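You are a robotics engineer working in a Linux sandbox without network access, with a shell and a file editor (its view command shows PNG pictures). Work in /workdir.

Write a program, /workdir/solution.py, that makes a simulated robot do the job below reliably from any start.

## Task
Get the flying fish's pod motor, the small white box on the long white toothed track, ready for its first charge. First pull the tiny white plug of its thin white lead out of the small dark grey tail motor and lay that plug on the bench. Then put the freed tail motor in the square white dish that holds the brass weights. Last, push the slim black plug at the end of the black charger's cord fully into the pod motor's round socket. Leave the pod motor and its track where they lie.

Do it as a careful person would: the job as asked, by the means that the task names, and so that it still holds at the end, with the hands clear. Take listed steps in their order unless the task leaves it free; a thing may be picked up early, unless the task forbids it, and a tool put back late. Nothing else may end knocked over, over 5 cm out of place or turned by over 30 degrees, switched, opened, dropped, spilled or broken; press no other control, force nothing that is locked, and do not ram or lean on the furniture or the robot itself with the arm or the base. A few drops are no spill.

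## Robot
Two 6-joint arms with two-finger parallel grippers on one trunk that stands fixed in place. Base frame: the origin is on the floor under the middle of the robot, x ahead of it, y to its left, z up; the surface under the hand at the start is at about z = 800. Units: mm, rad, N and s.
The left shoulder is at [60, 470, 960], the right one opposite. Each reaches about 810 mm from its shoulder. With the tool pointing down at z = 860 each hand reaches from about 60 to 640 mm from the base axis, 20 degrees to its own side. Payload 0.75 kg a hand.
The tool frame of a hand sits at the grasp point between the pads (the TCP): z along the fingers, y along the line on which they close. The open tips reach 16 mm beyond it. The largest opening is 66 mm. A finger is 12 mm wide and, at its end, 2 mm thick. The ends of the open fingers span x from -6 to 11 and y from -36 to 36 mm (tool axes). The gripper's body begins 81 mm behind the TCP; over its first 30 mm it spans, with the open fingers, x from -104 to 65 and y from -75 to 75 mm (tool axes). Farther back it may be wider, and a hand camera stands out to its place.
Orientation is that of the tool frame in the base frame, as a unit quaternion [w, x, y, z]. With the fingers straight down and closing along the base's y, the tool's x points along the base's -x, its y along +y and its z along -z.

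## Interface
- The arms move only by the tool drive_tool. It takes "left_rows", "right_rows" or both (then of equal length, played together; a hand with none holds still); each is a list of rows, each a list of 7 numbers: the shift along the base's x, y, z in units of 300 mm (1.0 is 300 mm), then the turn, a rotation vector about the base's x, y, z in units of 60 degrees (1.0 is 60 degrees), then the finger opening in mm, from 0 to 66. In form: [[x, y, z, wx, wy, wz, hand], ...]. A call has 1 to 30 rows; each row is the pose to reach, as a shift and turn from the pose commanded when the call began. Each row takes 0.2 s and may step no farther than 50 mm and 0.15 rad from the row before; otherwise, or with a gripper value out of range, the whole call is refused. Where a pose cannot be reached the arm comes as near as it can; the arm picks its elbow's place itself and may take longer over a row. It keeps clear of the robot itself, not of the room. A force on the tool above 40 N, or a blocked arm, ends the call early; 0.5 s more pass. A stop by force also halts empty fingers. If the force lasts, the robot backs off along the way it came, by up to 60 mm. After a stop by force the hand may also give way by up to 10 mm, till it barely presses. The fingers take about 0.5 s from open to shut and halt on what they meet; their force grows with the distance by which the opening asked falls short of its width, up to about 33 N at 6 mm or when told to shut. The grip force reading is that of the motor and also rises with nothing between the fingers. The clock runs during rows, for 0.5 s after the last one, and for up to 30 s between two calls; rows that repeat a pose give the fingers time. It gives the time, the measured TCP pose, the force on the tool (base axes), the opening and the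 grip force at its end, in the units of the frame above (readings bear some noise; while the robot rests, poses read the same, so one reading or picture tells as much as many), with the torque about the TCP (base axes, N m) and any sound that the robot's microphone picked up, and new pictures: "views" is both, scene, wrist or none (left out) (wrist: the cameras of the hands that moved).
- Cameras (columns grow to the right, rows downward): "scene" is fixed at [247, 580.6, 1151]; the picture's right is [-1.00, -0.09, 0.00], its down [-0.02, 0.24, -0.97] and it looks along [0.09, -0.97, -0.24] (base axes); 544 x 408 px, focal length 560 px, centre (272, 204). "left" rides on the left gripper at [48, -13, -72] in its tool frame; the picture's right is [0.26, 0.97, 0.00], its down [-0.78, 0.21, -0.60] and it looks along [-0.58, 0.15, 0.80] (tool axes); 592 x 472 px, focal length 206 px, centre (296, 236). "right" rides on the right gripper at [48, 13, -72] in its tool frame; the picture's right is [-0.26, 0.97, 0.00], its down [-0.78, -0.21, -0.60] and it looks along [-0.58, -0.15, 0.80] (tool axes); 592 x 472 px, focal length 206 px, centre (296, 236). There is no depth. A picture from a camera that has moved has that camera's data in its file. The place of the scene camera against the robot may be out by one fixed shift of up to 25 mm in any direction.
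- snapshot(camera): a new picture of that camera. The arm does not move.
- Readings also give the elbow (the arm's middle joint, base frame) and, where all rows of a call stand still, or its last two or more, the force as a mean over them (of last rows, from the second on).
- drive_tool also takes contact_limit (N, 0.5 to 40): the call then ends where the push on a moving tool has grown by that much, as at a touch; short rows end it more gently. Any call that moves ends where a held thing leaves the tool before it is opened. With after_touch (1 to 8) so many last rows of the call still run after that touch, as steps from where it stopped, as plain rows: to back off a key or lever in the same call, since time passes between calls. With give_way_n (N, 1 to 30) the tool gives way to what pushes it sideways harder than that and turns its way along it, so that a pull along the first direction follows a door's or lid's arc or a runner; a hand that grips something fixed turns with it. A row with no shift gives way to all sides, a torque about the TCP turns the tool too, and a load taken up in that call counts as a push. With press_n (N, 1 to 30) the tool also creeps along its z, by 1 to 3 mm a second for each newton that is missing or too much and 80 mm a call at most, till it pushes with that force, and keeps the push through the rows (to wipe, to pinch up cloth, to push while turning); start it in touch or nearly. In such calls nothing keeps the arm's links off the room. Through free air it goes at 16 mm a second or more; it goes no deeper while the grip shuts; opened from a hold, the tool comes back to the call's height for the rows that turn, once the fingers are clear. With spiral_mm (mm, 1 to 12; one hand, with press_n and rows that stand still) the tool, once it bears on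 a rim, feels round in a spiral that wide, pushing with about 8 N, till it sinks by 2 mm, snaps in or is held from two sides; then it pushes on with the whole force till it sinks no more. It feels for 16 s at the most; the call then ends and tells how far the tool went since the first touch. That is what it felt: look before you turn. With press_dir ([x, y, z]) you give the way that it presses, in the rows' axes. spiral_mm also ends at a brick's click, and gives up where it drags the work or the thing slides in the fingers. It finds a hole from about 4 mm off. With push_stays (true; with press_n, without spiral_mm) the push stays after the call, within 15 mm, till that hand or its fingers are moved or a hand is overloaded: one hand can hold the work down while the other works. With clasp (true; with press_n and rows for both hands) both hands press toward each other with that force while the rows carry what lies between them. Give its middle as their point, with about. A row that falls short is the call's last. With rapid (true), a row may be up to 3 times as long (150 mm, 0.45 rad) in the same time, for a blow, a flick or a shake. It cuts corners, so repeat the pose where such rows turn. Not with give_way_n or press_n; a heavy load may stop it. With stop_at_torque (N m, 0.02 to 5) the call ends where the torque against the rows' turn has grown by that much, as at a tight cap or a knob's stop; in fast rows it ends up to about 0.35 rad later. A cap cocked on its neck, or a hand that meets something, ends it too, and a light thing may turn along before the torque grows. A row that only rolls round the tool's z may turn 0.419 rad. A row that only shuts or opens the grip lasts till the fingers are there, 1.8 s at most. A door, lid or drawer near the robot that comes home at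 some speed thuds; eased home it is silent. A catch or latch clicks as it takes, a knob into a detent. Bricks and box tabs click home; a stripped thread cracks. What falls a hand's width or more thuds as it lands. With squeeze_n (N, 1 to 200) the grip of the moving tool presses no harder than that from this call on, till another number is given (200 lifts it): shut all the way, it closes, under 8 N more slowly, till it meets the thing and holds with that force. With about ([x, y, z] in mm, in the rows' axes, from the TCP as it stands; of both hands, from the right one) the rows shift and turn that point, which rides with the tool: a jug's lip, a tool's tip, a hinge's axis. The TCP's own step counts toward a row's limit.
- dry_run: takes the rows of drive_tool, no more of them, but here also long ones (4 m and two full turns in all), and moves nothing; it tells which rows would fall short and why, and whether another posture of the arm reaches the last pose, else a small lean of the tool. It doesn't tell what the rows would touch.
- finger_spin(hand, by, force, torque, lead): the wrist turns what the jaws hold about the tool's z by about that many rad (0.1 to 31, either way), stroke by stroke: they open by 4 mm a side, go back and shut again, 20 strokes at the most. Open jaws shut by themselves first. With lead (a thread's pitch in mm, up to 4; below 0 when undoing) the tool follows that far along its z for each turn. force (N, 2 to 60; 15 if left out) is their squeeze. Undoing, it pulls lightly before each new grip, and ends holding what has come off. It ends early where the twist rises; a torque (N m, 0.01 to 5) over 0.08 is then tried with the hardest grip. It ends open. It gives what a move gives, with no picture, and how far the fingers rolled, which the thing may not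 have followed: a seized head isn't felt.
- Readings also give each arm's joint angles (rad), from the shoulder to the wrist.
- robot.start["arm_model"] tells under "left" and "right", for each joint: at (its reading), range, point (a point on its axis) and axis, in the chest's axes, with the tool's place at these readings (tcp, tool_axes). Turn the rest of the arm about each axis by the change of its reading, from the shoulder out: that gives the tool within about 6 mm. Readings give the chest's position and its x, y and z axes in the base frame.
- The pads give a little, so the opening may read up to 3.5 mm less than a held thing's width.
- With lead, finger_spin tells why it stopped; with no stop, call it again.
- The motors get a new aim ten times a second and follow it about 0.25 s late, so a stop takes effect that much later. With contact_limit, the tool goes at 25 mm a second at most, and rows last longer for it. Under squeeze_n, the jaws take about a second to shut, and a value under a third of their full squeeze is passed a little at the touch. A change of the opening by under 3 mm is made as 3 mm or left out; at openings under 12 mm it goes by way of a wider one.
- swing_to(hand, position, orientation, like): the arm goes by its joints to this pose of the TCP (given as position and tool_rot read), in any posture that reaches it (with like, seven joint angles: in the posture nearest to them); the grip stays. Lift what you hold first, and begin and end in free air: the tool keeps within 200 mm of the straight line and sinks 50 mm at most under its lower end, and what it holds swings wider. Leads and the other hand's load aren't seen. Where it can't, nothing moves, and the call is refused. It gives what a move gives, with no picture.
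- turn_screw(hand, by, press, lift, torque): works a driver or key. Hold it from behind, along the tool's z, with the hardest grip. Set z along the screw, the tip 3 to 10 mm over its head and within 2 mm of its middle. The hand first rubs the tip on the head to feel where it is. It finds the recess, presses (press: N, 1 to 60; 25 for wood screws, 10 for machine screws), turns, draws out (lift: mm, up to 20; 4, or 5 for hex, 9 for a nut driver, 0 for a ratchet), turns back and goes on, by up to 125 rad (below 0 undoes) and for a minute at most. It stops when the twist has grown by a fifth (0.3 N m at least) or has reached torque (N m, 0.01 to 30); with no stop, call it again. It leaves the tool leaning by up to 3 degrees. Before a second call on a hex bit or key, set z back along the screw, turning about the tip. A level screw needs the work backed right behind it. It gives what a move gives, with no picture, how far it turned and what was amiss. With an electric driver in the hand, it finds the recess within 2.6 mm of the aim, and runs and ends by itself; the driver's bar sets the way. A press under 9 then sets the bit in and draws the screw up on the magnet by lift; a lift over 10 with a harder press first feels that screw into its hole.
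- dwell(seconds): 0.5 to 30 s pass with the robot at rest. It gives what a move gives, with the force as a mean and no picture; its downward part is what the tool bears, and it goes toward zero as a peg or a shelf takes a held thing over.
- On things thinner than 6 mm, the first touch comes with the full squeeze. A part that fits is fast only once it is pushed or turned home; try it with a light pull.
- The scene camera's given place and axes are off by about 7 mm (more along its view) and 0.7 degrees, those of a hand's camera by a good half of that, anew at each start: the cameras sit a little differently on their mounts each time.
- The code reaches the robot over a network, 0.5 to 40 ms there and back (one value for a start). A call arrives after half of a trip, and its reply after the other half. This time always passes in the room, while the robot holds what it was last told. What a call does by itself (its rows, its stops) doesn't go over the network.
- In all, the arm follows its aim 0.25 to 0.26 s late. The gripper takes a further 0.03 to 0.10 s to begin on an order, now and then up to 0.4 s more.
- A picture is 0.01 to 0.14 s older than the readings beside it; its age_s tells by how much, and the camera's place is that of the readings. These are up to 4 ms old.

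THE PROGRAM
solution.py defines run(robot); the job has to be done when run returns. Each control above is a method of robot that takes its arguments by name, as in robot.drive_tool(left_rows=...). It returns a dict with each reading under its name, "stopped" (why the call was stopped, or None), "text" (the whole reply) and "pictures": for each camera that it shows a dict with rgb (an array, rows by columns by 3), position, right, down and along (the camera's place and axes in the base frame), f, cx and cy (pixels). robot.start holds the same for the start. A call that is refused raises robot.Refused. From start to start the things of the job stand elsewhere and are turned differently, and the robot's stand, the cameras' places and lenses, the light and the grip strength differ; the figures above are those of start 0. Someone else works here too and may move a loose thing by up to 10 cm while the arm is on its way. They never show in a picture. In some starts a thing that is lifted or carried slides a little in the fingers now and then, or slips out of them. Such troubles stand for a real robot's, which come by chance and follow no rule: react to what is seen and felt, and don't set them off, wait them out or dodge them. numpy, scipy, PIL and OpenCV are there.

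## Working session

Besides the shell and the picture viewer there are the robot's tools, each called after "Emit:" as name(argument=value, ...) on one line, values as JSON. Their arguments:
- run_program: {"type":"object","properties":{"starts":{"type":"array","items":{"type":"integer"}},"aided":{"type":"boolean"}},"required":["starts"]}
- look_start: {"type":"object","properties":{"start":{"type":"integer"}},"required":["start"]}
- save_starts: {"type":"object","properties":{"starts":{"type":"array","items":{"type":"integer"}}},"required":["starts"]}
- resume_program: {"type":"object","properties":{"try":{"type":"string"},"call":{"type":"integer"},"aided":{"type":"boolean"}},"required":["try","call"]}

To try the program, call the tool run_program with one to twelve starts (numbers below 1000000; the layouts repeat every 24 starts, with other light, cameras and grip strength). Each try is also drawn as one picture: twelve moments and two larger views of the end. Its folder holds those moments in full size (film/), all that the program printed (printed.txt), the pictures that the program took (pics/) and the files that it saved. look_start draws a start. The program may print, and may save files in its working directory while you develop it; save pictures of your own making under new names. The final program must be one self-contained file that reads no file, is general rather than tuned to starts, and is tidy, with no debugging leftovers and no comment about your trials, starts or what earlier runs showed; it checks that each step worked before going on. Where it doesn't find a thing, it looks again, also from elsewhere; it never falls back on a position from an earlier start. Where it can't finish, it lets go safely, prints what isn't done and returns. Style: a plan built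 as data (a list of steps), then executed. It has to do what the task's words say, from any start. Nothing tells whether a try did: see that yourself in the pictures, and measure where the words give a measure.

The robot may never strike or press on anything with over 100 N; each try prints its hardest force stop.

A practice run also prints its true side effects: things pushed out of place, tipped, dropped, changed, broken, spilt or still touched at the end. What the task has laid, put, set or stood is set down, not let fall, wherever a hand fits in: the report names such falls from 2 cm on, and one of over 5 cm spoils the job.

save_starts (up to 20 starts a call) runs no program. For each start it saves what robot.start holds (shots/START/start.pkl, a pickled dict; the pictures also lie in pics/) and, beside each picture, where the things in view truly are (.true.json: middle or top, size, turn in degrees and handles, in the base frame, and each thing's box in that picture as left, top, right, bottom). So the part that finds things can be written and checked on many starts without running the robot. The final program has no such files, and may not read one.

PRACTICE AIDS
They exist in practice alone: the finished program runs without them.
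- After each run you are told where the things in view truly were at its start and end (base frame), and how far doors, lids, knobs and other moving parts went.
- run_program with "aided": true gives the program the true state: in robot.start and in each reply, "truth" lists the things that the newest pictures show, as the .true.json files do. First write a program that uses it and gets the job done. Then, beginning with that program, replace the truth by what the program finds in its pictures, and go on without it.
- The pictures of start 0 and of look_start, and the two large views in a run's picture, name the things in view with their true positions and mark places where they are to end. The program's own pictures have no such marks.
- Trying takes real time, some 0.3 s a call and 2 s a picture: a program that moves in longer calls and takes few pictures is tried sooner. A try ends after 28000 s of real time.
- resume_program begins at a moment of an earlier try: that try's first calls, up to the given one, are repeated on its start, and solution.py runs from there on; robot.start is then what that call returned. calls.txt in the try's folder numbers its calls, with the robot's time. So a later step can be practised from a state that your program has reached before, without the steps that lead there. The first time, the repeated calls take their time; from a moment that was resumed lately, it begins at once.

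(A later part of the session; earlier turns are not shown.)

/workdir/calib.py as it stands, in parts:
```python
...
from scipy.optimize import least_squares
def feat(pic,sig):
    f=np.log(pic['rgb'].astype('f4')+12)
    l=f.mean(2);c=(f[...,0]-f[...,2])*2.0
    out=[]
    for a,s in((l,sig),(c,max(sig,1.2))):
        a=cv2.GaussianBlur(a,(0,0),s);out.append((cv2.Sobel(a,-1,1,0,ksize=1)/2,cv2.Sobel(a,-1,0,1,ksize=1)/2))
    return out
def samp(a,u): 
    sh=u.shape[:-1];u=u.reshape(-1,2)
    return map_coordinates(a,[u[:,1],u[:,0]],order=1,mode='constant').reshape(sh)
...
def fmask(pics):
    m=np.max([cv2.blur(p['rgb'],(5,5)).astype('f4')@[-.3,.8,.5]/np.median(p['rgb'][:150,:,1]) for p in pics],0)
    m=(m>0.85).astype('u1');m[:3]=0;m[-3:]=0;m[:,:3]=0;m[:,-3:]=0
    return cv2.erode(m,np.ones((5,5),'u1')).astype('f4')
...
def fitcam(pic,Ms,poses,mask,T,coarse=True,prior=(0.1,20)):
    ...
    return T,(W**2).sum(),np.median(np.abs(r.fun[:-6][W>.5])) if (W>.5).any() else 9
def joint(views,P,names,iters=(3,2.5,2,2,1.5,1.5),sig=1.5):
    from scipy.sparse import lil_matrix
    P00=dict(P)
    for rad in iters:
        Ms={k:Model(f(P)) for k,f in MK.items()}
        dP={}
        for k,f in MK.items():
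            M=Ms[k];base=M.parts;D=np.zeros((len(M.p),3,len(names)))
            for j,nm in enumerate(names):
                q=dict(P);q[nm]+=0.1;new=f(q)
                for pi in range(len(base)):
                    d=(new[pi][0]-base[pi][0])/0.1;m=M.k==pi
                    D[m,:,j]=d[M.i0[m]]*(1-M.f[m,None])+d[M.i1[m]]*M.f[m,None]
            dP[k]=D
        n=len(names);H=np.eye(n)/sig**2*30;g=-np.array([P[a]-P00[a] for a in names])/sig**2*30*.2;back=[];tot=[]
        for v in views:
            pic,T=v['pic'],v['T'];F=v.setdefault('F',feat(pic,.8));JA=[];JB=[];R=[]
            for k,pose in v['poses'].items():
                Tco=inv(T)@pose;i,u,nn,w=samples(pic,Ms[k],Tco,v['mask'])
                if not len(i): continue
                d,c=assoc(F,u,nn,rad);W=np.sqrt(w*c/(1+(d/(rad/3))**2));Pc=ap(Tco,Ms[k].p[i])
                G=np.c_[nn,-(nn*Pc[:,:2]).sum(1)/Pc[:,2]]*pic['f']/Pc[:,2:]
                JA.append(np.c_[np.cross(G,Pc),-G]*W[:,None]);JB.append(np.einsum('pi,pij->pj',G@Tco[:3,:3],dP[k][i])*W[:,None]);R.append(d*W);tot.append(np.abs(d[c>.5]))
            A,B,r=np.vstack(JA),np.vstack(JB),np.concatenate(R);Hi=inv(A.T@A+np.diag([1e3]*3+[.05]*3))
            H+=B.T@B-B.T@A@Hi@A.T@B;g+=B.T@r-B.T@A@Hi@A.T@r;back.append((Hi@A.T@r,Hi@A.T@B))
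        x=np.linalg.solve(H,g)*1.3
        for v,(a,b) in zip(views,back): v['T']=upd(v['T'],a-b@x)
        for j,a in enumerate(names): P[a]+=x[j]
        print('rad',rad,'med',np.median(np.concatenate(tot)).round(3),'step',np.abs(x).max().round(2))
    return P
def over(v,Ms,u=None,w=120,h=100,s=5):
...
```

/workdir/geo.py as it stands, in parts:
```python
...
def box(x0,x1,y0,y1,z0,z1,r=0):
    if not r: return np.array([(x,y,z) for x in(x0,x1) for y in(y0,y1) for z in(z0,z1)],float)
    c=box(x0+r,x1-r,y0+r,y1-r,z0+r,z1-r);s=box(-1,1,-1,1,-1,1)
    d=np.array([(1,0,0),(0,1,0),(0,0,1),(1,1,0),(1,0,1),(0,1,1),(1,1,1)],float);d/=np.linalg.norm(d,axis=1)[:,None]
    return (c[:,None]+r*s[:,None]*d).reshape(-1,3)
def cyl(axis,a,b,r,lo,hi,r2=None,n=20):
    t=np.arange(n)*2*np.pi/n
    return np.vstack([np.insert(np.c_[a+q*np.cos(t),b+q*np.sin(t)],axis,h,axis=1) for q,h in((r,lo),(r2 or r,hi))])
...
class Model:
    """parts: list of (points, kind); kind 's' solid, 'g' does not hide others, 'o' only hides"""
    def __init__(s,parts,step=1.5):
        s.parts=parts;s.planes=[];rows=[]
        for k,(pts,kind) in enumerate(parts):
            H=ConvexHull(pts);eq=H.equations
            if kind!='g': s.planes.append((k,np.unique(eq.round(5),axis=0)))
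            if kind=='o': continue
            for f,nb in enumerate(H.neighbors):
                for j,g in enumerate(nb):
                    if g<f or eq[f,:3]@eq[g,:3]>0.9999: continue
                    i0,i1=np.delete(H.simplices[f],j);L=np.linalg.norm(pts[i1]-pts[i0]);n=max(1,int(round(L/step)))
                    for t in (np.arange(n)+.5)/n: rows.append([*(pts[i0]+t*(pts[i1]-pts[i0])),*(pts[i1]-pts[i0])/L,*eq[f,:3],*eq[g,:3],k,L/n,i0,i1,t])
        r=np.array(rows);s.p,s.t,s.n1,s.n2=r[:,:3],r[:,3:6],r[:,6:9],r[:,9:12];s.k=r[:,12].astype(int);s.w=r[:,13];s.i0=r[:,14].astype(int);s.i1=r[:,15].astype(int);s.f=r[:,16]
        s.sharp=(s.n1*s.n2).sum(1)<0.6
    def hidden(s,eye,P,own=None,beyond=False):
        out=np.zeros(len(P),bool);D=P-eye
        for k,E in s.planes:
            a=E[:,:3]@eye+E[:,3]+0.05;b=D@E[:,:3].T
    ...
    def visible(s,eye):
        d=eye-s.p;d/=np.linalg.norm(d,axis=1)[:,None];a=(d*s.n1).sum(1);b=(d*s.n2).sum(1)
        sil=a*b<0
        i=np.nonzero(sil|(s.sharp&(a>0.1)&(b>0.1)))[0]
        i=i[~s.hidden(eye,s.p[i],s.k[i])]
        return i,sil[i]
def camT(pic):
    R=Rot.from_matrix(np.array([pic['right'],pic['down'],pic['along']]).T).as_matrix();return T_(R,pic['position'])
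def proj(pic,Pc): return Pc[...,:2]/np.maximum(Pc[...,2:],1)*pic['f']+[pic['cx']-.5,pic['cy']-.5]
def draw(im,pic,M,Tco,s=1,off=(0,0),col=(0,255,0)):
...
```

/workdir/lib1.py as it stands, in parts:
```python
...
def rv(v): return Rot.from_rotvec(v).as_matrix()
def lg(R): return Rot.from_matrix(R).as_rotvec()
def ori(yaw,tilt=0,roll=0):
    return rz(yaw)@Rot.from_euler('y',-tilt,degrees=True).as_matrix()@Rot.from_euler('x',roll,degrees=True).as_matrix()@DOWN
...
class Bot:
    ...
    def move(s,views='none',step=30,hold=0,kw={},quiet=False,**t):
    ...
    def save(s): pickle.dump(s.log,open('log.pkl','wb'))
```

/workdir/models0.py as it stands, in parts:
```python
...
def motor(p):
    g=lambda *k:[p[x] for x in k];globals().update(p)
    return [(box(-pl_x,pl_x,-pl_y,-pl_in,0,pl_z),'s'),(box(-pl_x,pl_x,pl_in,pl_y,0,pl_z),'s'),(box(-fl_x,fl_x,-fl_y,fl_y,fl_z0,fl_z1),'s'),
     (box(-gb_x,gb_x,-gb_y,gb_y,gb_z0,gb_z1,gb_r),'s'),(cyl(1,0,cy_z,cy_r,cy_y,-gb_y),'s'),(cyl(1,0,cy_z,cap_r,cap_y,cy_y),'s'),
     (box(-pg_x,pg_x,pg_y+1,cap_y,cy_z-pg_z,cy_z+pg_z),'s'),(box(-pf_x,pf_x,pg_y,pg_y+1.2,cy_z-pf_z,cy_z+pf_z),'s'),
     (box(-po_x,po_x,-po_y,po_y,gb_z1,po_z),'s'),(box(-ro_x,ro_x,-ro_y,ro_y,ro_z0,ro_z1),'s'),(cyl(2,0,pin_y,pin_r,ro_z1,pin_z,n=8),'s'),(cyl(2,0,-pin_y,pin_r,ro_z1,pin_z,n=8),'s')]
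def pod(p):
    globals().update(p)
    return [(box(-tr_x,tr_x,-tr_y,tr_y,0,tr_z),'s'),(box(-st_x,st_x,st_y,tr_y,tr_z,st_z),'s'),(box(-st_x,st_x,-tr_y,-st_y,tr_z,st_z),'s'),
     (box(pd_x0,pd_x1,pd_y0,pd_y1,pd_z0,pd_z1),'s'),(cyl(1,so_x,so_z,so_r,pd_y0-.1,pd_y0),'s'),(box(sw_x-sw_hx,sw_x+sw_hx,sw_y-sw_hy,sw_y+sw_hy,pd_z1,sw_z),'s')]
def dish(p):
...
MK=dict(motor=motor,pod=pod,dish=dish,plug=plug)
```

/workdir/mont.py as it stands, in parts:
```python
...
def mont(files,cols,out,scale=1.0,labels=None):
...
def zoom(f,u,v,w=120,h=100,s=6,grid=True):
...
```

View /workdir/v/a.png

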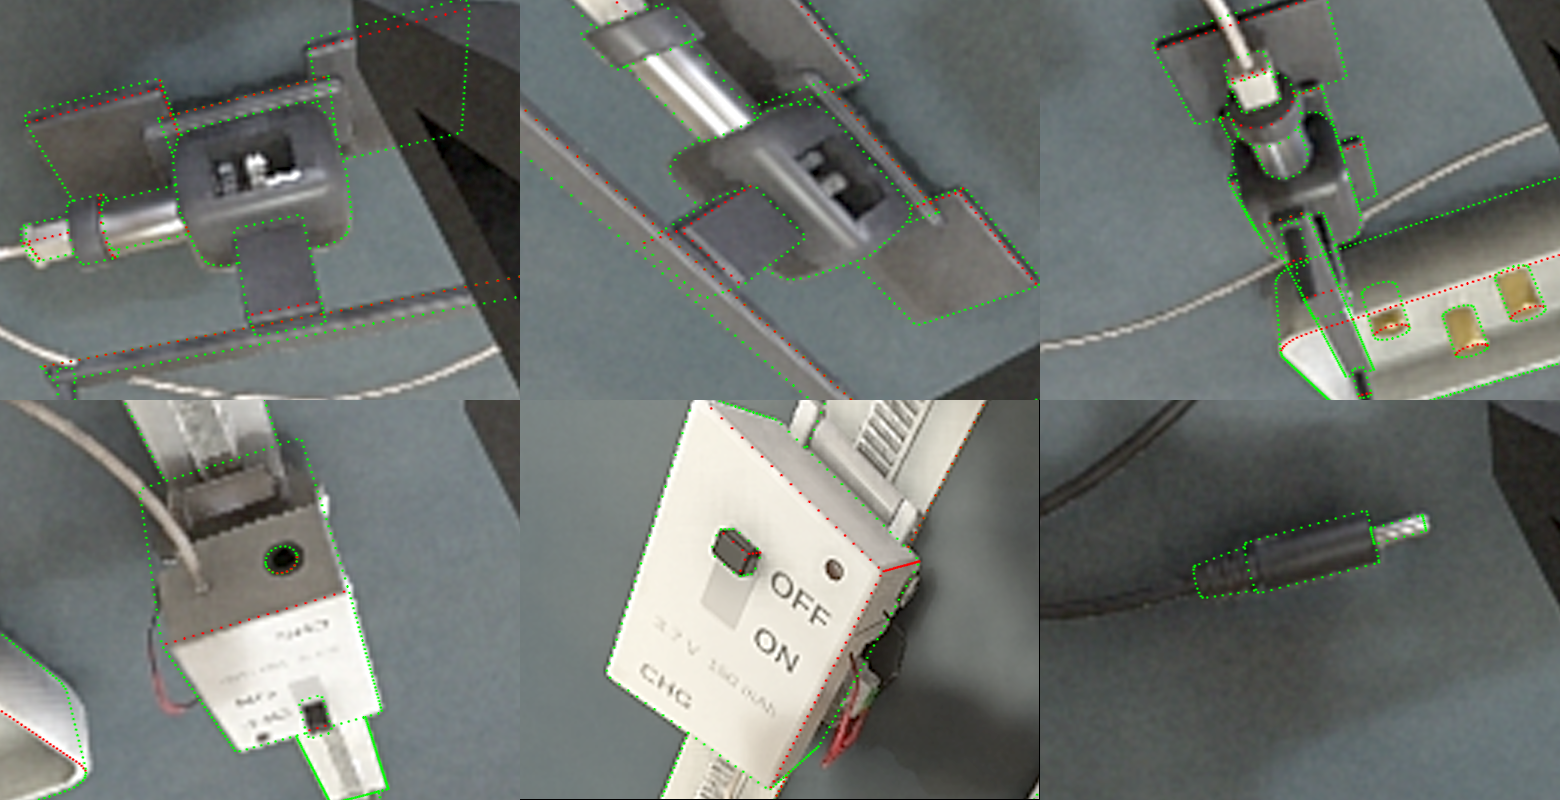

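```bash
cd /workdir; cat > body.py <<'E'
def run(robot):
    b=Bot(robot)
    b.move(left=([330,200,960],ori(-60,0),66),right=([380,-280,960],ori(45,0),66),hold=2,views='wrist',quiet=True)
    for g in (45,25,9,0,66): b.move(left=(None,None,g),right=(None,None,g),hold=4,views='both' if g in(0,45) else 'wrist',quiet=True)
    def dry(tag,**t):
        a={h+'_rows':[[*((np.array(p)-b.cmd[h][0])/300),*(lg(R@b.cmd[h][1].T)/np.radians(60)),20]] for h,(p,R) in t.items()}
        print(tag,robot.dry_run(**a)['text'][:260].replace('\n',' | '))
    for al in (25,30,35,40):
        dry(('under',al),left=([400,0,830],ori(-90,al)),right=([400,-45,825],ori(90,al)))
    for al in (20,25,30,35):
        dry(('top',al),left=([400,0,830],ori(90,-al)),right=([400,-45,825],ori(-90,-al)))
    for al in (25,30,35):
        dry(('Lunder Rtop',al),left=([400,0,830],ori(-90,al)),right=([400,-45,825],ori(-90,-al)))
    def view(h,tgt,yaw,tilt,d,fw=0):
        R=ori(yaw,tilt);p=np.array(tgt)-R@np.array([fw,0,d]);p[2]=max(p[2],862 if tilt<30 else 855)
        b.move(**{h:(p,R,66)},hold=2,views='wrist',quiet=True)
    m=[490,-130,820]
    for yaw,tilt,d,fw in [(90,10,70,0),(90,40,60,0),(90,35,70,35),(130,35,60,0),(50,40,60,0),(50,35,60,35),(10,40,60,0),(0,40,65,30),(0,10,60,10),(-30,30,60,0),(-90,-25,50,0),(-90,-25,50,-30),(0,0,100,0)]: view('right',m,yaw,tilt,d,fw)
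    b.move(right=([400,-200,930],ori(60,10),66),quiet=True)
    m=[350,-30,828]
    for yaw,tilt,d,fw in [(90,10,60,0),(90,40,50,0),(90,35,60,30),(50,40,55,0),(130,35,55,0),(10,35,55,0),(10,35,55,30),(40,0,80,0)]: view('right',m,yaw,tilt,d,fw)
    m=[370,-261,805]
    for yaw,tilt,d,fw in [(40,0,90,0),(90,20,50,0),(90,20,50,30),(30,30,60,20),(-30,10,50,30),(0,0,120,0)]: view('right',m,yaw,tilt,d,fw)
    b.move(right=([300,-350,1000],ori(30,10),66),quiet=True)
    m=[350,-25,828]
    for yaw,tilt,d,fw in [(-90,20,90,0),(-90,35,55,0),(-40,35,55,0),(-40,30,55,30),(-130,25,55,0),(-130,25,55,30)]: view('left',m,yaw,tilt,d,fw)
    b.move(left=([380,50,920],ori(-70,30),66),quiet=True)
    m=[459,-18,810]
    for yaw,tilt,d,fw in [(-60,35,80,0),(-60,30,90,30),(-30,35,110,40),(-80,35,90,30)]: view('left',m,yaw,tilt,d,fw)
    b.save()
E
cat lib1.py body.py > solution.py
```

```text
(no output)
```

Emit:
run_program(starts=[0])

```text
start 0: the program ran to its end; ended at 97 s after 57 calls; force stops 0; side effects: none; picture: runs/005_start0/film.png
truly, at the start (base frame, mm): tail motor middle [490.0, -130.0, 813.0], turned 0.0 degrees; parts dish middle [459.0, -18.0, 811.0], turned 95.0 degrees; charger plug middle [370.0, -261.0, 805.0], turned 0.0 degrees; pod motor middle [354.0, -24.0, 823.0], turned 0.0 degrees; toothed track middle [350.0, -25.0, 802.0], slid to -0.0 (shut -130.0, open 140.0); brass ballast weight middle [439.0, -20.0, 811.0], turned 95.0 degrees; brass ballast weight middle [457.0, 2.0, 811.0], turned 95.0 degrees; brass ballast weight middle [481.0, -36.0, 811.0], turned 95.0 degrees; rocker arm middle [490.0, -130.0, 840.0], turned to 0.0 degrees (shut 0.0, open 35.0); battery lid catch middle [493.0, 177.0, 832.0], slid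 to 0.0 (shut 0.0, open 7.0); charger cord middle [346.0, -399.0, 803.0]; battery lid middle [496.0, 210.0, 829.0], turned to -0.0 degrees (shut 0.0, open 105.0); dive key middle [536.0, 177.0, 829.0], slid to -0.0 (shut 0.0, open 2.0); tail lead middle [524.0, -117.0, 804.0]; climb key middle [559.0, 177.0, 829.0], slid to -0.0 (shut 0.0, open 2.0); remote control middle [530.0, 210.0, 814.0], turned -90.0 degrees
truly, at the end (base frame, mm): tail motor middle [489.0, -131.0, 813.0], turned -1.0 degrees; parts dish middle [459.0, -18.0, 811.0], turned 95.0 degrees; charger plug middle [370.0, -261.0, 805.0], turned 0.0 degrees; pod motor middle [354.0, -24.0, 823.0], turned 0.0 degrees; brass ballast weight middle [457.0, 2.0, 811.0], turned 95.0 degrees; brass ballast weight middle [439.0, -20.0, 811.0], turned 95.0 degrees; brass ballast weight middle [481.0, -36.0, 811.0], turned 95.0 degrees; pod power switch middle [347.0, -16.0, 843.0], slid to 0.0 (shut 0.0, open 6.0); toothed track middle [350.0, -25.0, 802.0], slid to -0.0 (shut -130.0, open 140.0); rocker arm middle [489.0, -131.0, 840.0], turned to 3.9 degrees (shut 0.0, open 35.0); tail lead middle [523.0, -117.0, 804.0]; charger cord middle [346.0, -399.0, 803.0]; remote control middle [530.0, 210.0, 814.0], turned -90.0 degrees; battery charger middle [509.0, -447.0, 815.0], turned -2.0 degrees; yellow tail fin middle [830.0, 160.0, 803.0], turned 0.0 degrees
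truly, parts that move: toothed track slides from -130 (shut) to 140 (open) mm: -0 at the start, -0 to -0 on the way, -0 at the end; rocker arm turns from 0 (shut) to 35 (open) degrees: 0 at the start, -2.4 to 3.9 on the way, 3.9 at the end; battery lid catch slides from 0 (shut) to 7 (open) mm: 0 at the start, 0 to 0 on the way, 0 at the end; battery lid turns from 0 (shut) to 105 (open) degrees: -0 at the start, -0 to -0 on the way, -0 at the end; dive key slides from 0 (shut) to 2 (open) mm: -0 at the start, -0 to -0 on the way, -0 at the end; climb key slides from 0 (shut) to 2 (open) mm: -0 at the start, -0 to -0 on the way, -0 at the end; tail right key slides from 0 (shut) to 2 (open) mm: -0 at the start, -0 to -0 on the way, -0 at the end; tail left key slides from 0 (shut) to 2 (open) mm: -0 at the start, -0 to -0 on the way, -0 at the end
('under', 25) every row is in reach
('under', 30) every row is in reach
('under', 35) every row is in reach
('under', 40) every row is in reach
('top', 20) every row is in reach
('top', 25) every row is in reach
('top', 30) every row is in reach
('top', 35) every row is in reach
('Lunder Rtop', 25) every row is in reach
('Lunder Rtop', 30) every row is in reach
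('Lunder Rtop', 35) every row is in reach
```

```bash
cd /workdir; cat > c3.py <<'E'
from calib import *
np.set_printoptions(precision=1,suppress=True,linewidth=200)
L=pickle.load(open('runs/005_start0/log.pkl','rb'))
old,P=pickle.load(open('views1.pkl','rb'))
P.update(ro_z0=39.5,ro_z1=41.5,ro_x=2.5,po_z=38,ro_y=40,pin_y=37.5,fl_z0=4,fl_z1=5.5,fl_x=12.5,pl_z=1.6,tr_z=1.5,st_y=171,pd_z0=16,so_r=4,gb_x=10,gb_r=3.5)
poses=old[0]['poses'];Ms={k:Model(f(P)) for k,f in MK.items()};views=[]
E={'right':([1.5,4,-1.8],[3,-7,7]),'left':([.5,-2.3,-2.1],[-1,-6.5,-2])}
for h in('right','left'):
    ks=[k for k,o in enumerate(L) if h in o.get('pictures',{}) and o[h+'_grip_width']>60];mask=fmask([L[k]['pictures'][h] for k in ks])
    for k in ks:
        pic=L[k]['pictures'][h];T0=camT(pic);T1=T_(rv(np.radians(E[h][0]))@T0[:3,:3],T0[:3,3]+E[h][1]);T,n,m=fitcam(pic,Ms,poses,mask,T1,prior=(.02,4))
        print(h[0],k,int(n),round(m,2),T[:3,3]-T0[:3,3],np.degrees(lg(T[:3,:3]@T0[:3,:3].T)),end=' | ')
        views.append(dict(pic=pic,T=T,mask=mask,poses=poses,id=(h,100+k)))
pickle.dump((old+views,P),open('views2.pkl','wb'))
mont([over(v,Ms,'motor',110,90,3) for v in views if v['id'][0]=='right' and 107<=v['id'][1]<=119]+[over(v,Ms,'pod',110,90,3) for v in views if v['id'][1] in (122,123,124,126,127,137,138)],5,'v/a.png')
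E
time python3 c3.py
```

```text
r 0 1174 0.25 [-0.9 -3.   8.7] [ 0.9  3.3 -0.2] | r 1 827 0.36 [ 2.2 -4.7  7.1] [ 1.9  3.9 -1.7] | r 6 834 0.37 [ 2.7 -4.9  7.2] [ 2.   4.  -1.8] | r 7 1713 0.52 [ 2.8 -9.6  8.1] [ 1.4  4.  -1.2] | r 8 1637 0.47 [  4.  -10.3   8.7] [ 2.9  2.7 -0.7] | r 9 1948 0.56 [  3.4 -10.1   9.7] [ 2.3  3.1 -0.6] | r 10 2139 0.45 [  6.7 -12.2   5.7] [2.5 3.7 0.2] | r 11 1587 0.53 [ 2.5 -6.1  6.3] [ 2.8  3.9 -1.3] | r 12 1901 0.64 [ 1.3 -8.4  8.7] [ 1.3  4.4 -1.8] | r 13 1356 0.5 [  8.4 -12.    5.7] [ 0.6  2.8 -4.1] | r 14 1400 0.66 [ -9.4  -7.6 -12.3] [-0.  -6.2 -4.7] | r 15 1568 0.65 [-1.2 -4.7  8.3] [ 0.9  2.1 -2.9] | r 16 1459 0.6 [ 4.9 -6.   6. ] [ 0.1  2.8 -3.5] | r 17 2194 0.57 [10.1 -8.2  8.9] [ 1.8  3.7 -1.1] | r 18 2625 0.62 [13.4 -7.2  8.4] [ 1.2  4.4 -0.4] | r 19 1680 0.53 [10.  -6.9 11.9] [ 1.4  5.2 -1.1] | r 21 1682 0.41 [  2.7 -11.    8.1] [ 0.7  3.6 -1.4] | r 22 1204 0.4 [ 4.7 -7.8  9.5] [ 1.6  3.5 -1.1] | r 23 1404 0.37 [ 3.8 -9.2  8.6] [ 1.   3.7 -1. ] | r 24 1888 0.51 [  7.5 -11.1   3.2] [-0.8  1.8 -4.1] | r 25 1506 0.5 [  8.3 -10.8  11. ] [ 1.1  3.6 -0.2] | r 26 2534 0.53 [ 8.3 -9.6  5.3] [-0.6  2.1 -3.8] | r 27 2668 0.53 [ 6.9 -9.2  4.7] [-0.6  2.4 -3.9] | r 28 1911 0.38 [ 5.  -9.4 12. ] [ 0.5  3.8 -1.2] | r 29 869 0.49 [ 3.4 -4.3  8.6] [ 1.6  3.9 -2.2] | r 30 1143 0.32 [ 0.8 -4.7  9. ] [ 1.8  3.1 -1.9] | r 31 1156 0.31 [ 0.5 -4.7  8.4] [ 1.7  3.  -1.8] | r 32 1192 0.51 [  6.6 -13.2   4.4] [ 3.   5.4 -1.4] | r 33 518 0.48 [3.6 0.6 9.2] [-0.8  2.7 -3.4] | r 34 960 0.32 [ 6.5 -4.3  9.2] [ 2.   4.2 -2. ] | l 0 1358 0.22 [-4.7 -3.5 -6.3] [-0.7 -2.4 -1.6] | l 1 1467 0.25 [-0.6 -6.4 -0.5] [ 0.9 -2.  -2.4] | l 6 1477 0.23 [-0.9 -5.7 -2.5] [ 0.5 -2.2 -2.5] | l 36 1621 0.28 [-0.3 -6.4 -1.9] [ 0.1 -2.5 -2.4] | l 37 1463 0.44 [-0.3 -6.5 -1.1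] [ 1.  -2.8 -2.3] | l 38 1894 0.5 [-1.3 -6.1 -2.1] [ 0.1 -2.1 -3.2] | l 39 2336 0.52 [-0.9 -5.  -1.7] [ 0.1 -2.2 -3. ] | l 40 2045 0.5 [-0.9 -8.  -1.8] [ 0.3 -1.9 -2.1] | l 41 1486 0.58 [ -1.8 -10.    1.9] [ 1.5 -2.6 -2.5] | l 43 1735 0.48 [ 0.8 -4.2 -0.3] [ 0.8 -2.8 -2.8] | l 44 1895 0.53 [ 1.  -4.3 -0.6] [ 0.6 -2.6 -2.6] | l 45 1344 0.46 [-0.7 -5.6  1.4] [ 1.  -1.9 -3. ] | l 46 2112 0.53 [ 0.1 -5.3 -1. ] [ 0.8 -3.1 -2.2] | 
real	1m20.597s
user	1m20.777s
sys	0m1.815s
```

View /workdir/v/a.png

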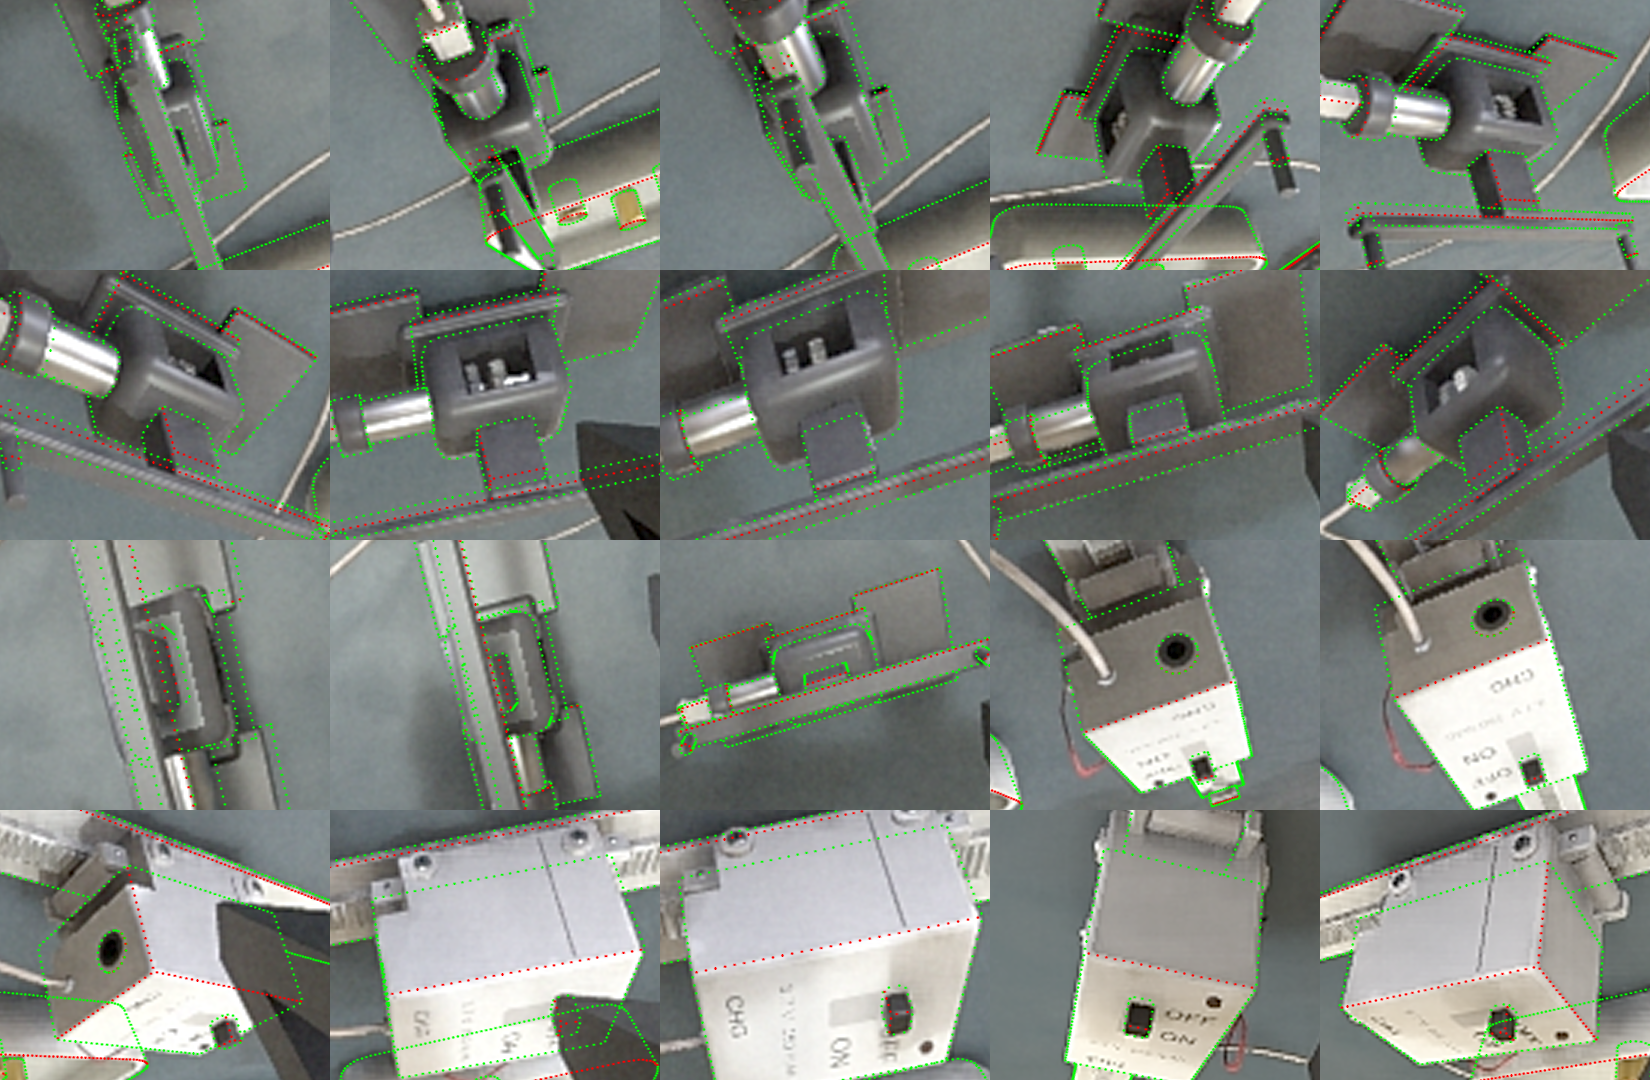

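```bash
cd /workdir; python3 - <<'E'
import re
s=open('models0.py').read()
s=s.replace("(box(-po_x,po_x,-po_y,po_y,gb_z1,po_z),'s'),(box(-ro_x,ro_x,-ro_y,ro_y,ro_z0,ro_z1),'s'),(cyl(2,0,pin_y,pin_r,ro_z1,pin_z,n=8),'s'),(cyl(2,0,-pin_y,pin_r,ro_z1,pin_z,n=8),'s')]","(box(-po_x,po_x,-po_y,po_y,gb_z1,po_z),'s'),(box(-ro_x,ro_x,-ro_y,ro_y,ro_z0,ro_z1),'s'),(cyl(2,0,pin_y,pin_r,ro_z1,pin_z,n=8),'s'),(cyl(2,0,-pin_y,pin_r,ro_z1,pin_z,n=8),'s')]")
s=s.replace("(box(pd_x0,pd_x1,pd_y0,pd_y1,pd_z0,pd_z1),'s'),","(box(pd_x0,pd_x1,pd_y0,pd_y1,pd_z0,pd_z1),'u'),(box(pd_x0,pd_x1,lo_y0,pd_y1,lo_z0,pd_z0),'o'),(box(-12,12,-27,27,2,13),'o'),")
open('models0.py','w').write(s)
s=open('geo.py').read()
s=s.replace("s.sharp=(s.n1*s.n2).sum(1)<0.6","""s.sharp=(s.n1*s.n2).sum(1)<0.6
        s.skip=np.zeros(len(r),bool)
        for k,(pts,kind) in enumerate(parts):
            if kind=='u': s.skip|=(s.k==k)&(s.p[:,2]<pts[:,2].min()+.01)&(s.p[:,1]>pts[:,1].min()+5)""")
s=s.replace("i=np.nonzero(sil|(s.sharp&(a>0.1)&(b>0.1)))[0]","i=np.nonzero((sil|(s.sharp&(a>0.1)&(b>0.1)))&~s.skip)[0]")
s=s.replace("def proj(pic,Pc): return Pc[...,:2]/np.maximum(Pc[...,2:],1)*pic['f']+[pic['cx']-.5,pic['cy']-.5]","""LENS=np.zeros(4)
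def proj(pic,Pc):
    x=Pc[...,:2]/np.maximum(Pc[...,2:],1)
    if LENS.any(): x=x*(1+LENS[0]+LENS[1]*np.minimum((x*x).sum(-1,keepdims=True),4))+LENS[2:]/pic['f']
    return x*pic['f']+[pic['cx']-.5,pic['cy']-.5]""")
open('geo.py','w').write(s)
s=open('calib.py').read()
s=s.replace("sig=1.5):","sig=1.5,lens=False):").replace("n=len(names);H=np.eye(n)/sig**2*30;g=-np.array([P[a]-P00[a] for a in names])/sig**2*30*.2","n=len(names)+4;H=np.eye(n)/sig**2*30;g=-np.array([P[a]-P00[a] for a in names]+[0]*4)/sig**2*30*.2")
s=s.replace("JB.append(np.einsum('pi,pij->pj',G@Tco[:3,:3],dP[k][i])*W[:,None])","xn=Pc[:,:2]/Pc[:,2:];rr=(xn*nn).sum(1)*pic['f'];JB.append(np.c_[np.einsum('pi,pij->pj',G@Tco[:3,:3],dP[k][i]),np.c_[rr,rr*(xn*xn).sum(1),nn]*lens]*W[:,None])")
s=s.replace("        print('rad'","        LENS[:]+=x[-4:]\n        print(np.round(LENS*[100,100,1,1],2).tolist(),'rad'")
open('calib.py','w').write(s)
E
cat > c4.py <<'E'
from calib import *
np.set_printoptions(precision=1,suppress=True,linewidth=200)
views,P=pickle.load(open('views2.pkl','rb'))
views=[v for v in views if v['id'][1] not in (0,100,101,106,114,133,7,4,18,1,8) and v['id'][0]=='right']
P.update(pd_z0=20,lo_y0=-18,lo_z0=6,ro_z0=41,ro_z1=43,po_z=38,po_x=3)
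for v in views:
    if v['id'][1]>=115: v['poses']={k:p for k,p in v['poses'].items() if k!='motor'}
views=[v for v in views if v['id'][1] not in (115,116,117,118,119)]
fixed=['pl_x','pl_y','gb_z1','di_h','di_w','cp_r','pd_r','lo_y0','lo_z0']
names=[k for k in P if k not in fixed]
P=joint(views,P,names,(4,4,3,3,3,3,2.5,2.5,2,2,2,2,1.5,1.5),lens=True)
print({k:round(float(v),1) for k,v in P.items()})
for v in views:
    v.pop('F');T=v['T'];T0=camT(v['pic']);print(v['id'][1],T[:3,3]-T0[:3,3],np.degrees(lg(T[:3,:3]@T0[:3,:3].T)),end=' | ')
pickle.dump((views,P),open('views3.pkl','wb'))
Ms={k:Model(f(P)) for k,f in MK.items()};V={v['id'][1]:v for v in views}
mont([over(V[k],Ms,'motor',150,120,3) for k in (108,110,111,112,113,11)]+[over(V[k],Ms,'pod',150,120,3) for k in (122,126)],4,'v/a.png')
E
time python3 c4.py
```

```text
[0.04, 0.01, -0.04, 0.72] rad 4 med 0.529 step 1.13
[-0.01, 0.01, -0.16, 1.16] rad 4 med 0.459 step 0.84
[-0.08, 0.01, -0.21, 1.27] rad 3 med 0.429 step 0.56
[-0.1, 0.01, -0.23, 1.32] rad 3 med 0.416 step 0.35
[-0.08, 0.01, -0.23, 1.38] rad 3 med 0.412 step 0.19
[-0.03, 0.01, -0.22, 1.46] rad 3 med 0.41 step 0.22
[0.04, 0.01, -0.2, 1.59] rad 2.5 med 0.401 step 0.25
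[0.11, 0.01, -0.18, 1.71] rad 2.5 med 0.393 step 0.21
[0.13, 0.02, -0.18, 1.72] rad 2 med 0.373 step 0.15
[0.13, 0.03, -0.18, 1.72] rad 2 med 0.359 step 0.11
[0.14, 0.03, -0.17, 1.74] rad 2 med 0.356 step 0.11
[0.15, 0.03, -0.19, 1.75] rad 2 med 0.352 step 0.05
[0.12, 0.04, -0.2, 1.7] rad 1.5 med 0.323 step 0.14
[0.1, 0.04, -0.21, 1.66] rad 1.5 med 0.315 step 0.14
{'pl_x': 16.0, 'pl_y': 38.0, 'pl_in': 12.4, 'pl_z': 2.3, 'fl_x': 10.4, 'fl_y': 15.3, 'fl_z0': 3.8, 'fl_z1': 3.9, 'gb_x': 10.6, 'gb_y': 14.0, 'gb_z0': 5.4, 'gb_z1': 26.0, 'gb_r': 4.1, 'cy_r': 5.0, 'cy_z': 16.6, 'cy_y': -28.2, 'cap_r': 6.3, 'cap_y': -34.0, 'pg_x': 3.2, 'pg_z': 1.8, 'pg_y': -43.3, 'pf_x': 3.8, 'pf_z': 2.2, 'po_x': 3.4, 'po_y': 5.7, 'po_z': 40.9, 'ro_x': 3.2, 'ro_y': 40.2, 'ro_z0': 42.8, 'ro_z1': 44.8, 'pin_y': 37.1, 'pin_r': 1.4, 'pin_z': 50.1, 'tr_x': 11.1, 'tr_y': 174.5, 'tr_z': 0.2, 'st_x': 6.9, 'st_y': 171.5, 'st_z': 7.6, 'pd_x0': -15.5, 'pd_x1': 14.7, 'pd_y0': -24.1, 'pd_y1': 21.5, 'pd_z0': 19.2, 'pd_z1': 38.1, 'pd_r': 1.0, 'so_x': -7.2, 'so_z': 28.4, 'so_r': 2.7, 'sw_x': -3.0, 'sw_y': 9.4, 'sw_hx': 2.1, 'sw_hy': 1.5, 'sw_z': 43.7, 'di_h': 50.0, 'di_r': 10.0, 'di_b': 47.4, 'di_br': 11.5, 'di_w': 3.0, 'cp_r': 4.5, 'cp_y0': -9.2, 'cp_y1': 11.7, 'cp_y2': 20.7, 'cp_b': 1.4, 'cp_t': -18.8, 'cp_tr': 3.2, 'cp_tr1': 4.3, 'lo_y0': -18.0, 'lo_z0': 6.0}
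2 [ 2.  -8.9  8.2] [ 1.7  3.6 -1.5] | 3 [ 2.1 -8.9  7.1] [ 2.6  3.3 -1.5] | 5 [ 5.  -5.6 12.7] [ 1.   3.4 -1.7] | 6 [ 5.4 -7.6  9.4] [-0.1  3.6 -3.3] | 9 [ 0.4 -6.1  7.4] [ 1.3  3.4 -2.6] | 10 [-1.6  0.9  9. ] [-0.5  0.5 -3. ] | 11 [ 3.3 -9.2 10.2] [ 0.6  3.8 -2. ] | 12 [ 2.2 -6.6  7.2] [ 0.9  3.2 -1.8] | 107 [  3.1 -10.2   7.5] [ 2.   3.9 -1.3] | 108 [ 4.3 -9.6  7.7] [ 3.5  2.6 -0.9] | 109 [  3.1 -10.8   8.2] [ 3.1  2.9 -0.8] | 110 [  6.9 -13.4   7.9] [2.8 3.2 0.1] | 111 [ 1.7 -6.7  6.2] [ 3.1  3.  -1.3] | 112 [ 0.4 -8.9  7.4] [ 1.9  3.5 -1.6] | 113 [  7.2 -11.9   6.4] [ 0.2  2.1 -4.2] | 121 [  3.2 -10.9  10. ] [ 0.8  3.7 -1.6] | 122 [ 4.3 -7.6  9.5] [ 2.   3.3 -1.4] | 123 [ 3.7 -9.4  8.9] [ 1.5  3.6 -1.2] | 124 [  6.1 -10.1   3.2] [-0.6  1.5 -4.6] | 125 [  8.5 -11.3   9.3] [ 2.1  3.8 -0.5] | 126 [ 6.6 -7.2  5.1] [-1.2  1.5 -4.3] | 127 [ 4.8 -7.7  4.1] [-1.   1.6 -4.1] | 128 [ 4.5 -7.5 13.1] [ 0.1  3.4 -1.4] | 129 [ 2.9 -1.8 14. ] [ 0.7  3.8 -2.7] | 130 [ 0.4 -4.8  8.6] [ 2.3  2.8 -2. ] | 131 [ 0.4 -5.2  9. ] [ 2.1  2.9 -1.9] | 132 [  2.7 -12.7   2.1] [ 2.7  3.  -1.6] | 134 [ 5.5 -2.5 12.5] [ 1.   3.8 -2.1] | 
real	0m9.435s
user	0m17.049s
sys	0m0.783s
```

View /workdir/v/a.png

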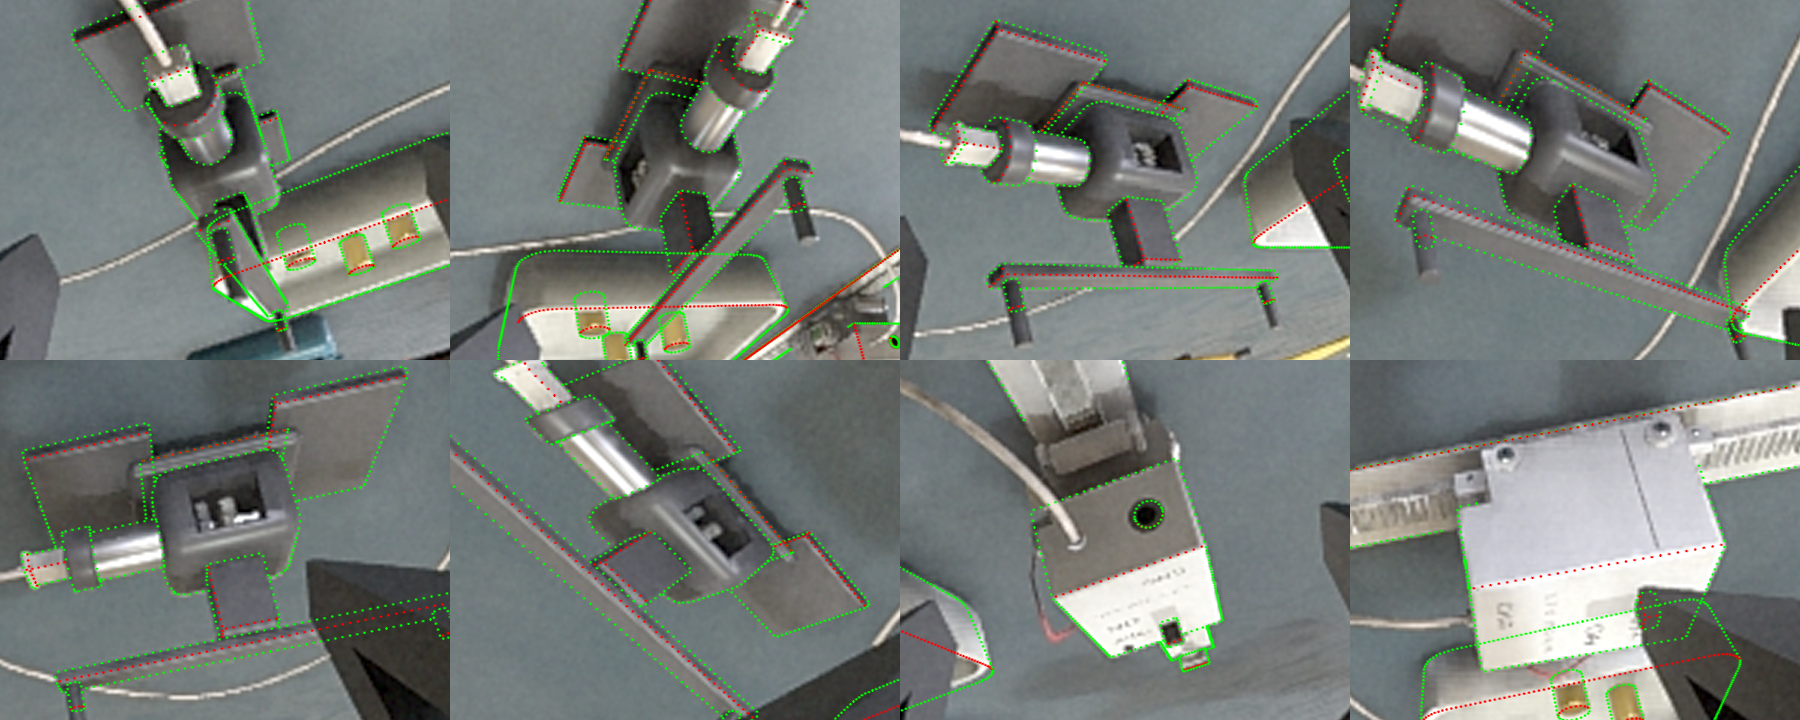

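```bash
cd /workdir; python3 - <<'E'
s=open('calib.py').read()
a=s.index('def feat');b=s.index('def samp(')
s=s[:a]+'''def feat(pic,sig):
    f=pic['rgb'].astype('f4');l=f.mean(2);norm=cv2.GaussianBlur(l,(0,0),6)+15;c=(f[...,0]-.6*f[...,1]-.4*f[...,2])*1.5
    out=[]
    for a,s in((l,sig),(c,max(sig,1.2))):
        a=cv2.GaussianBlur(a,(0,0),s);out.append((cv2.Sobel(a,-1,1,0,ksize=1)/2/norm,cv2.Sobel(a,-1,0,1,ksize=1)/2/norm))
    return out
'''+s[b:]
open('calib.py','w').write(s)
E
cat > c5.py <<'E'
from calib import *
np.set_printoptions(precision=1,suppress=True,linewidth=200)
views,P=pickle.load(open('views3.pkl','rb'))
v2,_=pickle.load(open('views2.pkl','rb'))
for v in v2:
    if v['id'][0]=='left' and v['id'][1] not in (0,100,106,18,1,141):
        if v['id'][1]>101: v['poses']={k:p for k,p in v['poses'].items() if k!='motor'}
        views.append(v)
P.update(ro_z0=42,ro_z1=44.5,ro_x=2.3,pin_z=57,po_z=40,fl_z0=3.5,fl_z1=5,fl_x=11.5,tr_z=1.5,pl_z=1.6,so_r=4)
fixed=['pl_x','pl_y','gb_z1','di_h','di_w','cp_r','pd_r','lo_y0','lo_z0']
names=[k for k in P if k not in fixed]
P=joint(views,P,names,(3,3,3,3,2.5,2.5,2,2,2,2,2,2,2,2,1.5,1.5,1.5,1.5))
print({k:round(float(v),1) for k,v in P.items()})
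for v in views: v.pop('F')
pickle.dump((views,P),open('views4.pkl','wb'))
Ms={k:Model(f(P)) for k,f in MK.items()};V={v['id'][1]:v for v in views}
L=pickle.load(open('runs/005_start0/log.pkl','rb'))
b=lambda k,h:np.ascontiguousarray(L[k]['pictures'][h]['rgb'][...,::-1])
mont([over(V[k],Ms,'motor',150,120,4) for k in (111,112)]+[over(V[146],Ms,'dish',300,240,2)]+[zoom(b(k,'right'),310,260,300,240,2) for k in (1,3,5)],3,'v/a.png')
print([o['right_grip_width'] for o in L[:7]])
E
time python3 c5.py | tail -3
```

```text
[0.0, 0.0, 0.0, 0.0] rad 1.5 med 0.297 step 0.07
{'pl_x': 16.0, 'pl_y': 38.0, 'pl_in': 11.7, 'pl_z': 0.4, 'fl_x': 10.8, 'fl_y': 15.1, 'fl_z0': 1.0, 'fl_z1': 4.3, 'gb_x': 10.6, 'gb_y': 13.9, 'gb_z0': 5.5, 'gb_z1': 26.0, 'gb_r': 4.2, 'cy_r': 4.9, 'cy_z': 16.5, 'cy_y': -28.3, 'cap_r': 6.3, 'cap_y': -33.7, 'pg_x': 3.1, 'pg_z': 1.8, 'pg_y': -43.1, 'pf_x': 3.8, 'pf_z': 2.2, 'po_x': 3.6, 'po_y': 5.6, 'po_z': 41.2, 'ro_x': 3.2, 'ro_y': 40.4, 'ro_z0': 42.9, 'ro_z1': 43.0, 'pin_y': 37.0, 'pin_r': 1.5, 'pin_z': 56.7, 'tr_x': 11.1, 'tr_y': 174.6, 'tr_z': 0.2, 'st_x': 6.8, 'st_y': 171.6, 'st_z': 7.5, 'pd_x0': -15.2, 'pd_x1': 14.6, 'pd_y0': -24.8, 'pd_y1': 20.7, 'pd_z0': 19.5, 'pd_z1': 38.4, 'pd_r': 1.0, 'so_x': -6.7, 'so_z': 28.7, 'so_r': 3.2, 'sw_x': -3.2, 'sw_y': 8.2, 'sw_hx': 2.3, 'sw_hy': 1.6, 'sw_z': 44.2, 'di_h': 50.0, 'di_r': 10.8, 'di_b': 47.4, 'di_br': 11.2, 'di_w': 3.0, 'cp_r': 4.5, 'cp_y0': -9.1, 'cp_y1': 11.7, 'cp_y2': 20.7, 'cp_b': 1.3, 'cp_t': -18.8, 'cp_tr': 3.3, 'cp_tr1': 4.3, 'lo_y0': -18.0, 'lo_z0': 6.0}
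[66.1, 66.1, 45.1, 24.9, 8.1, 0.0, 66.1]
real	0m16.839s
user	0m30.891s
sys	0m1.455s
```

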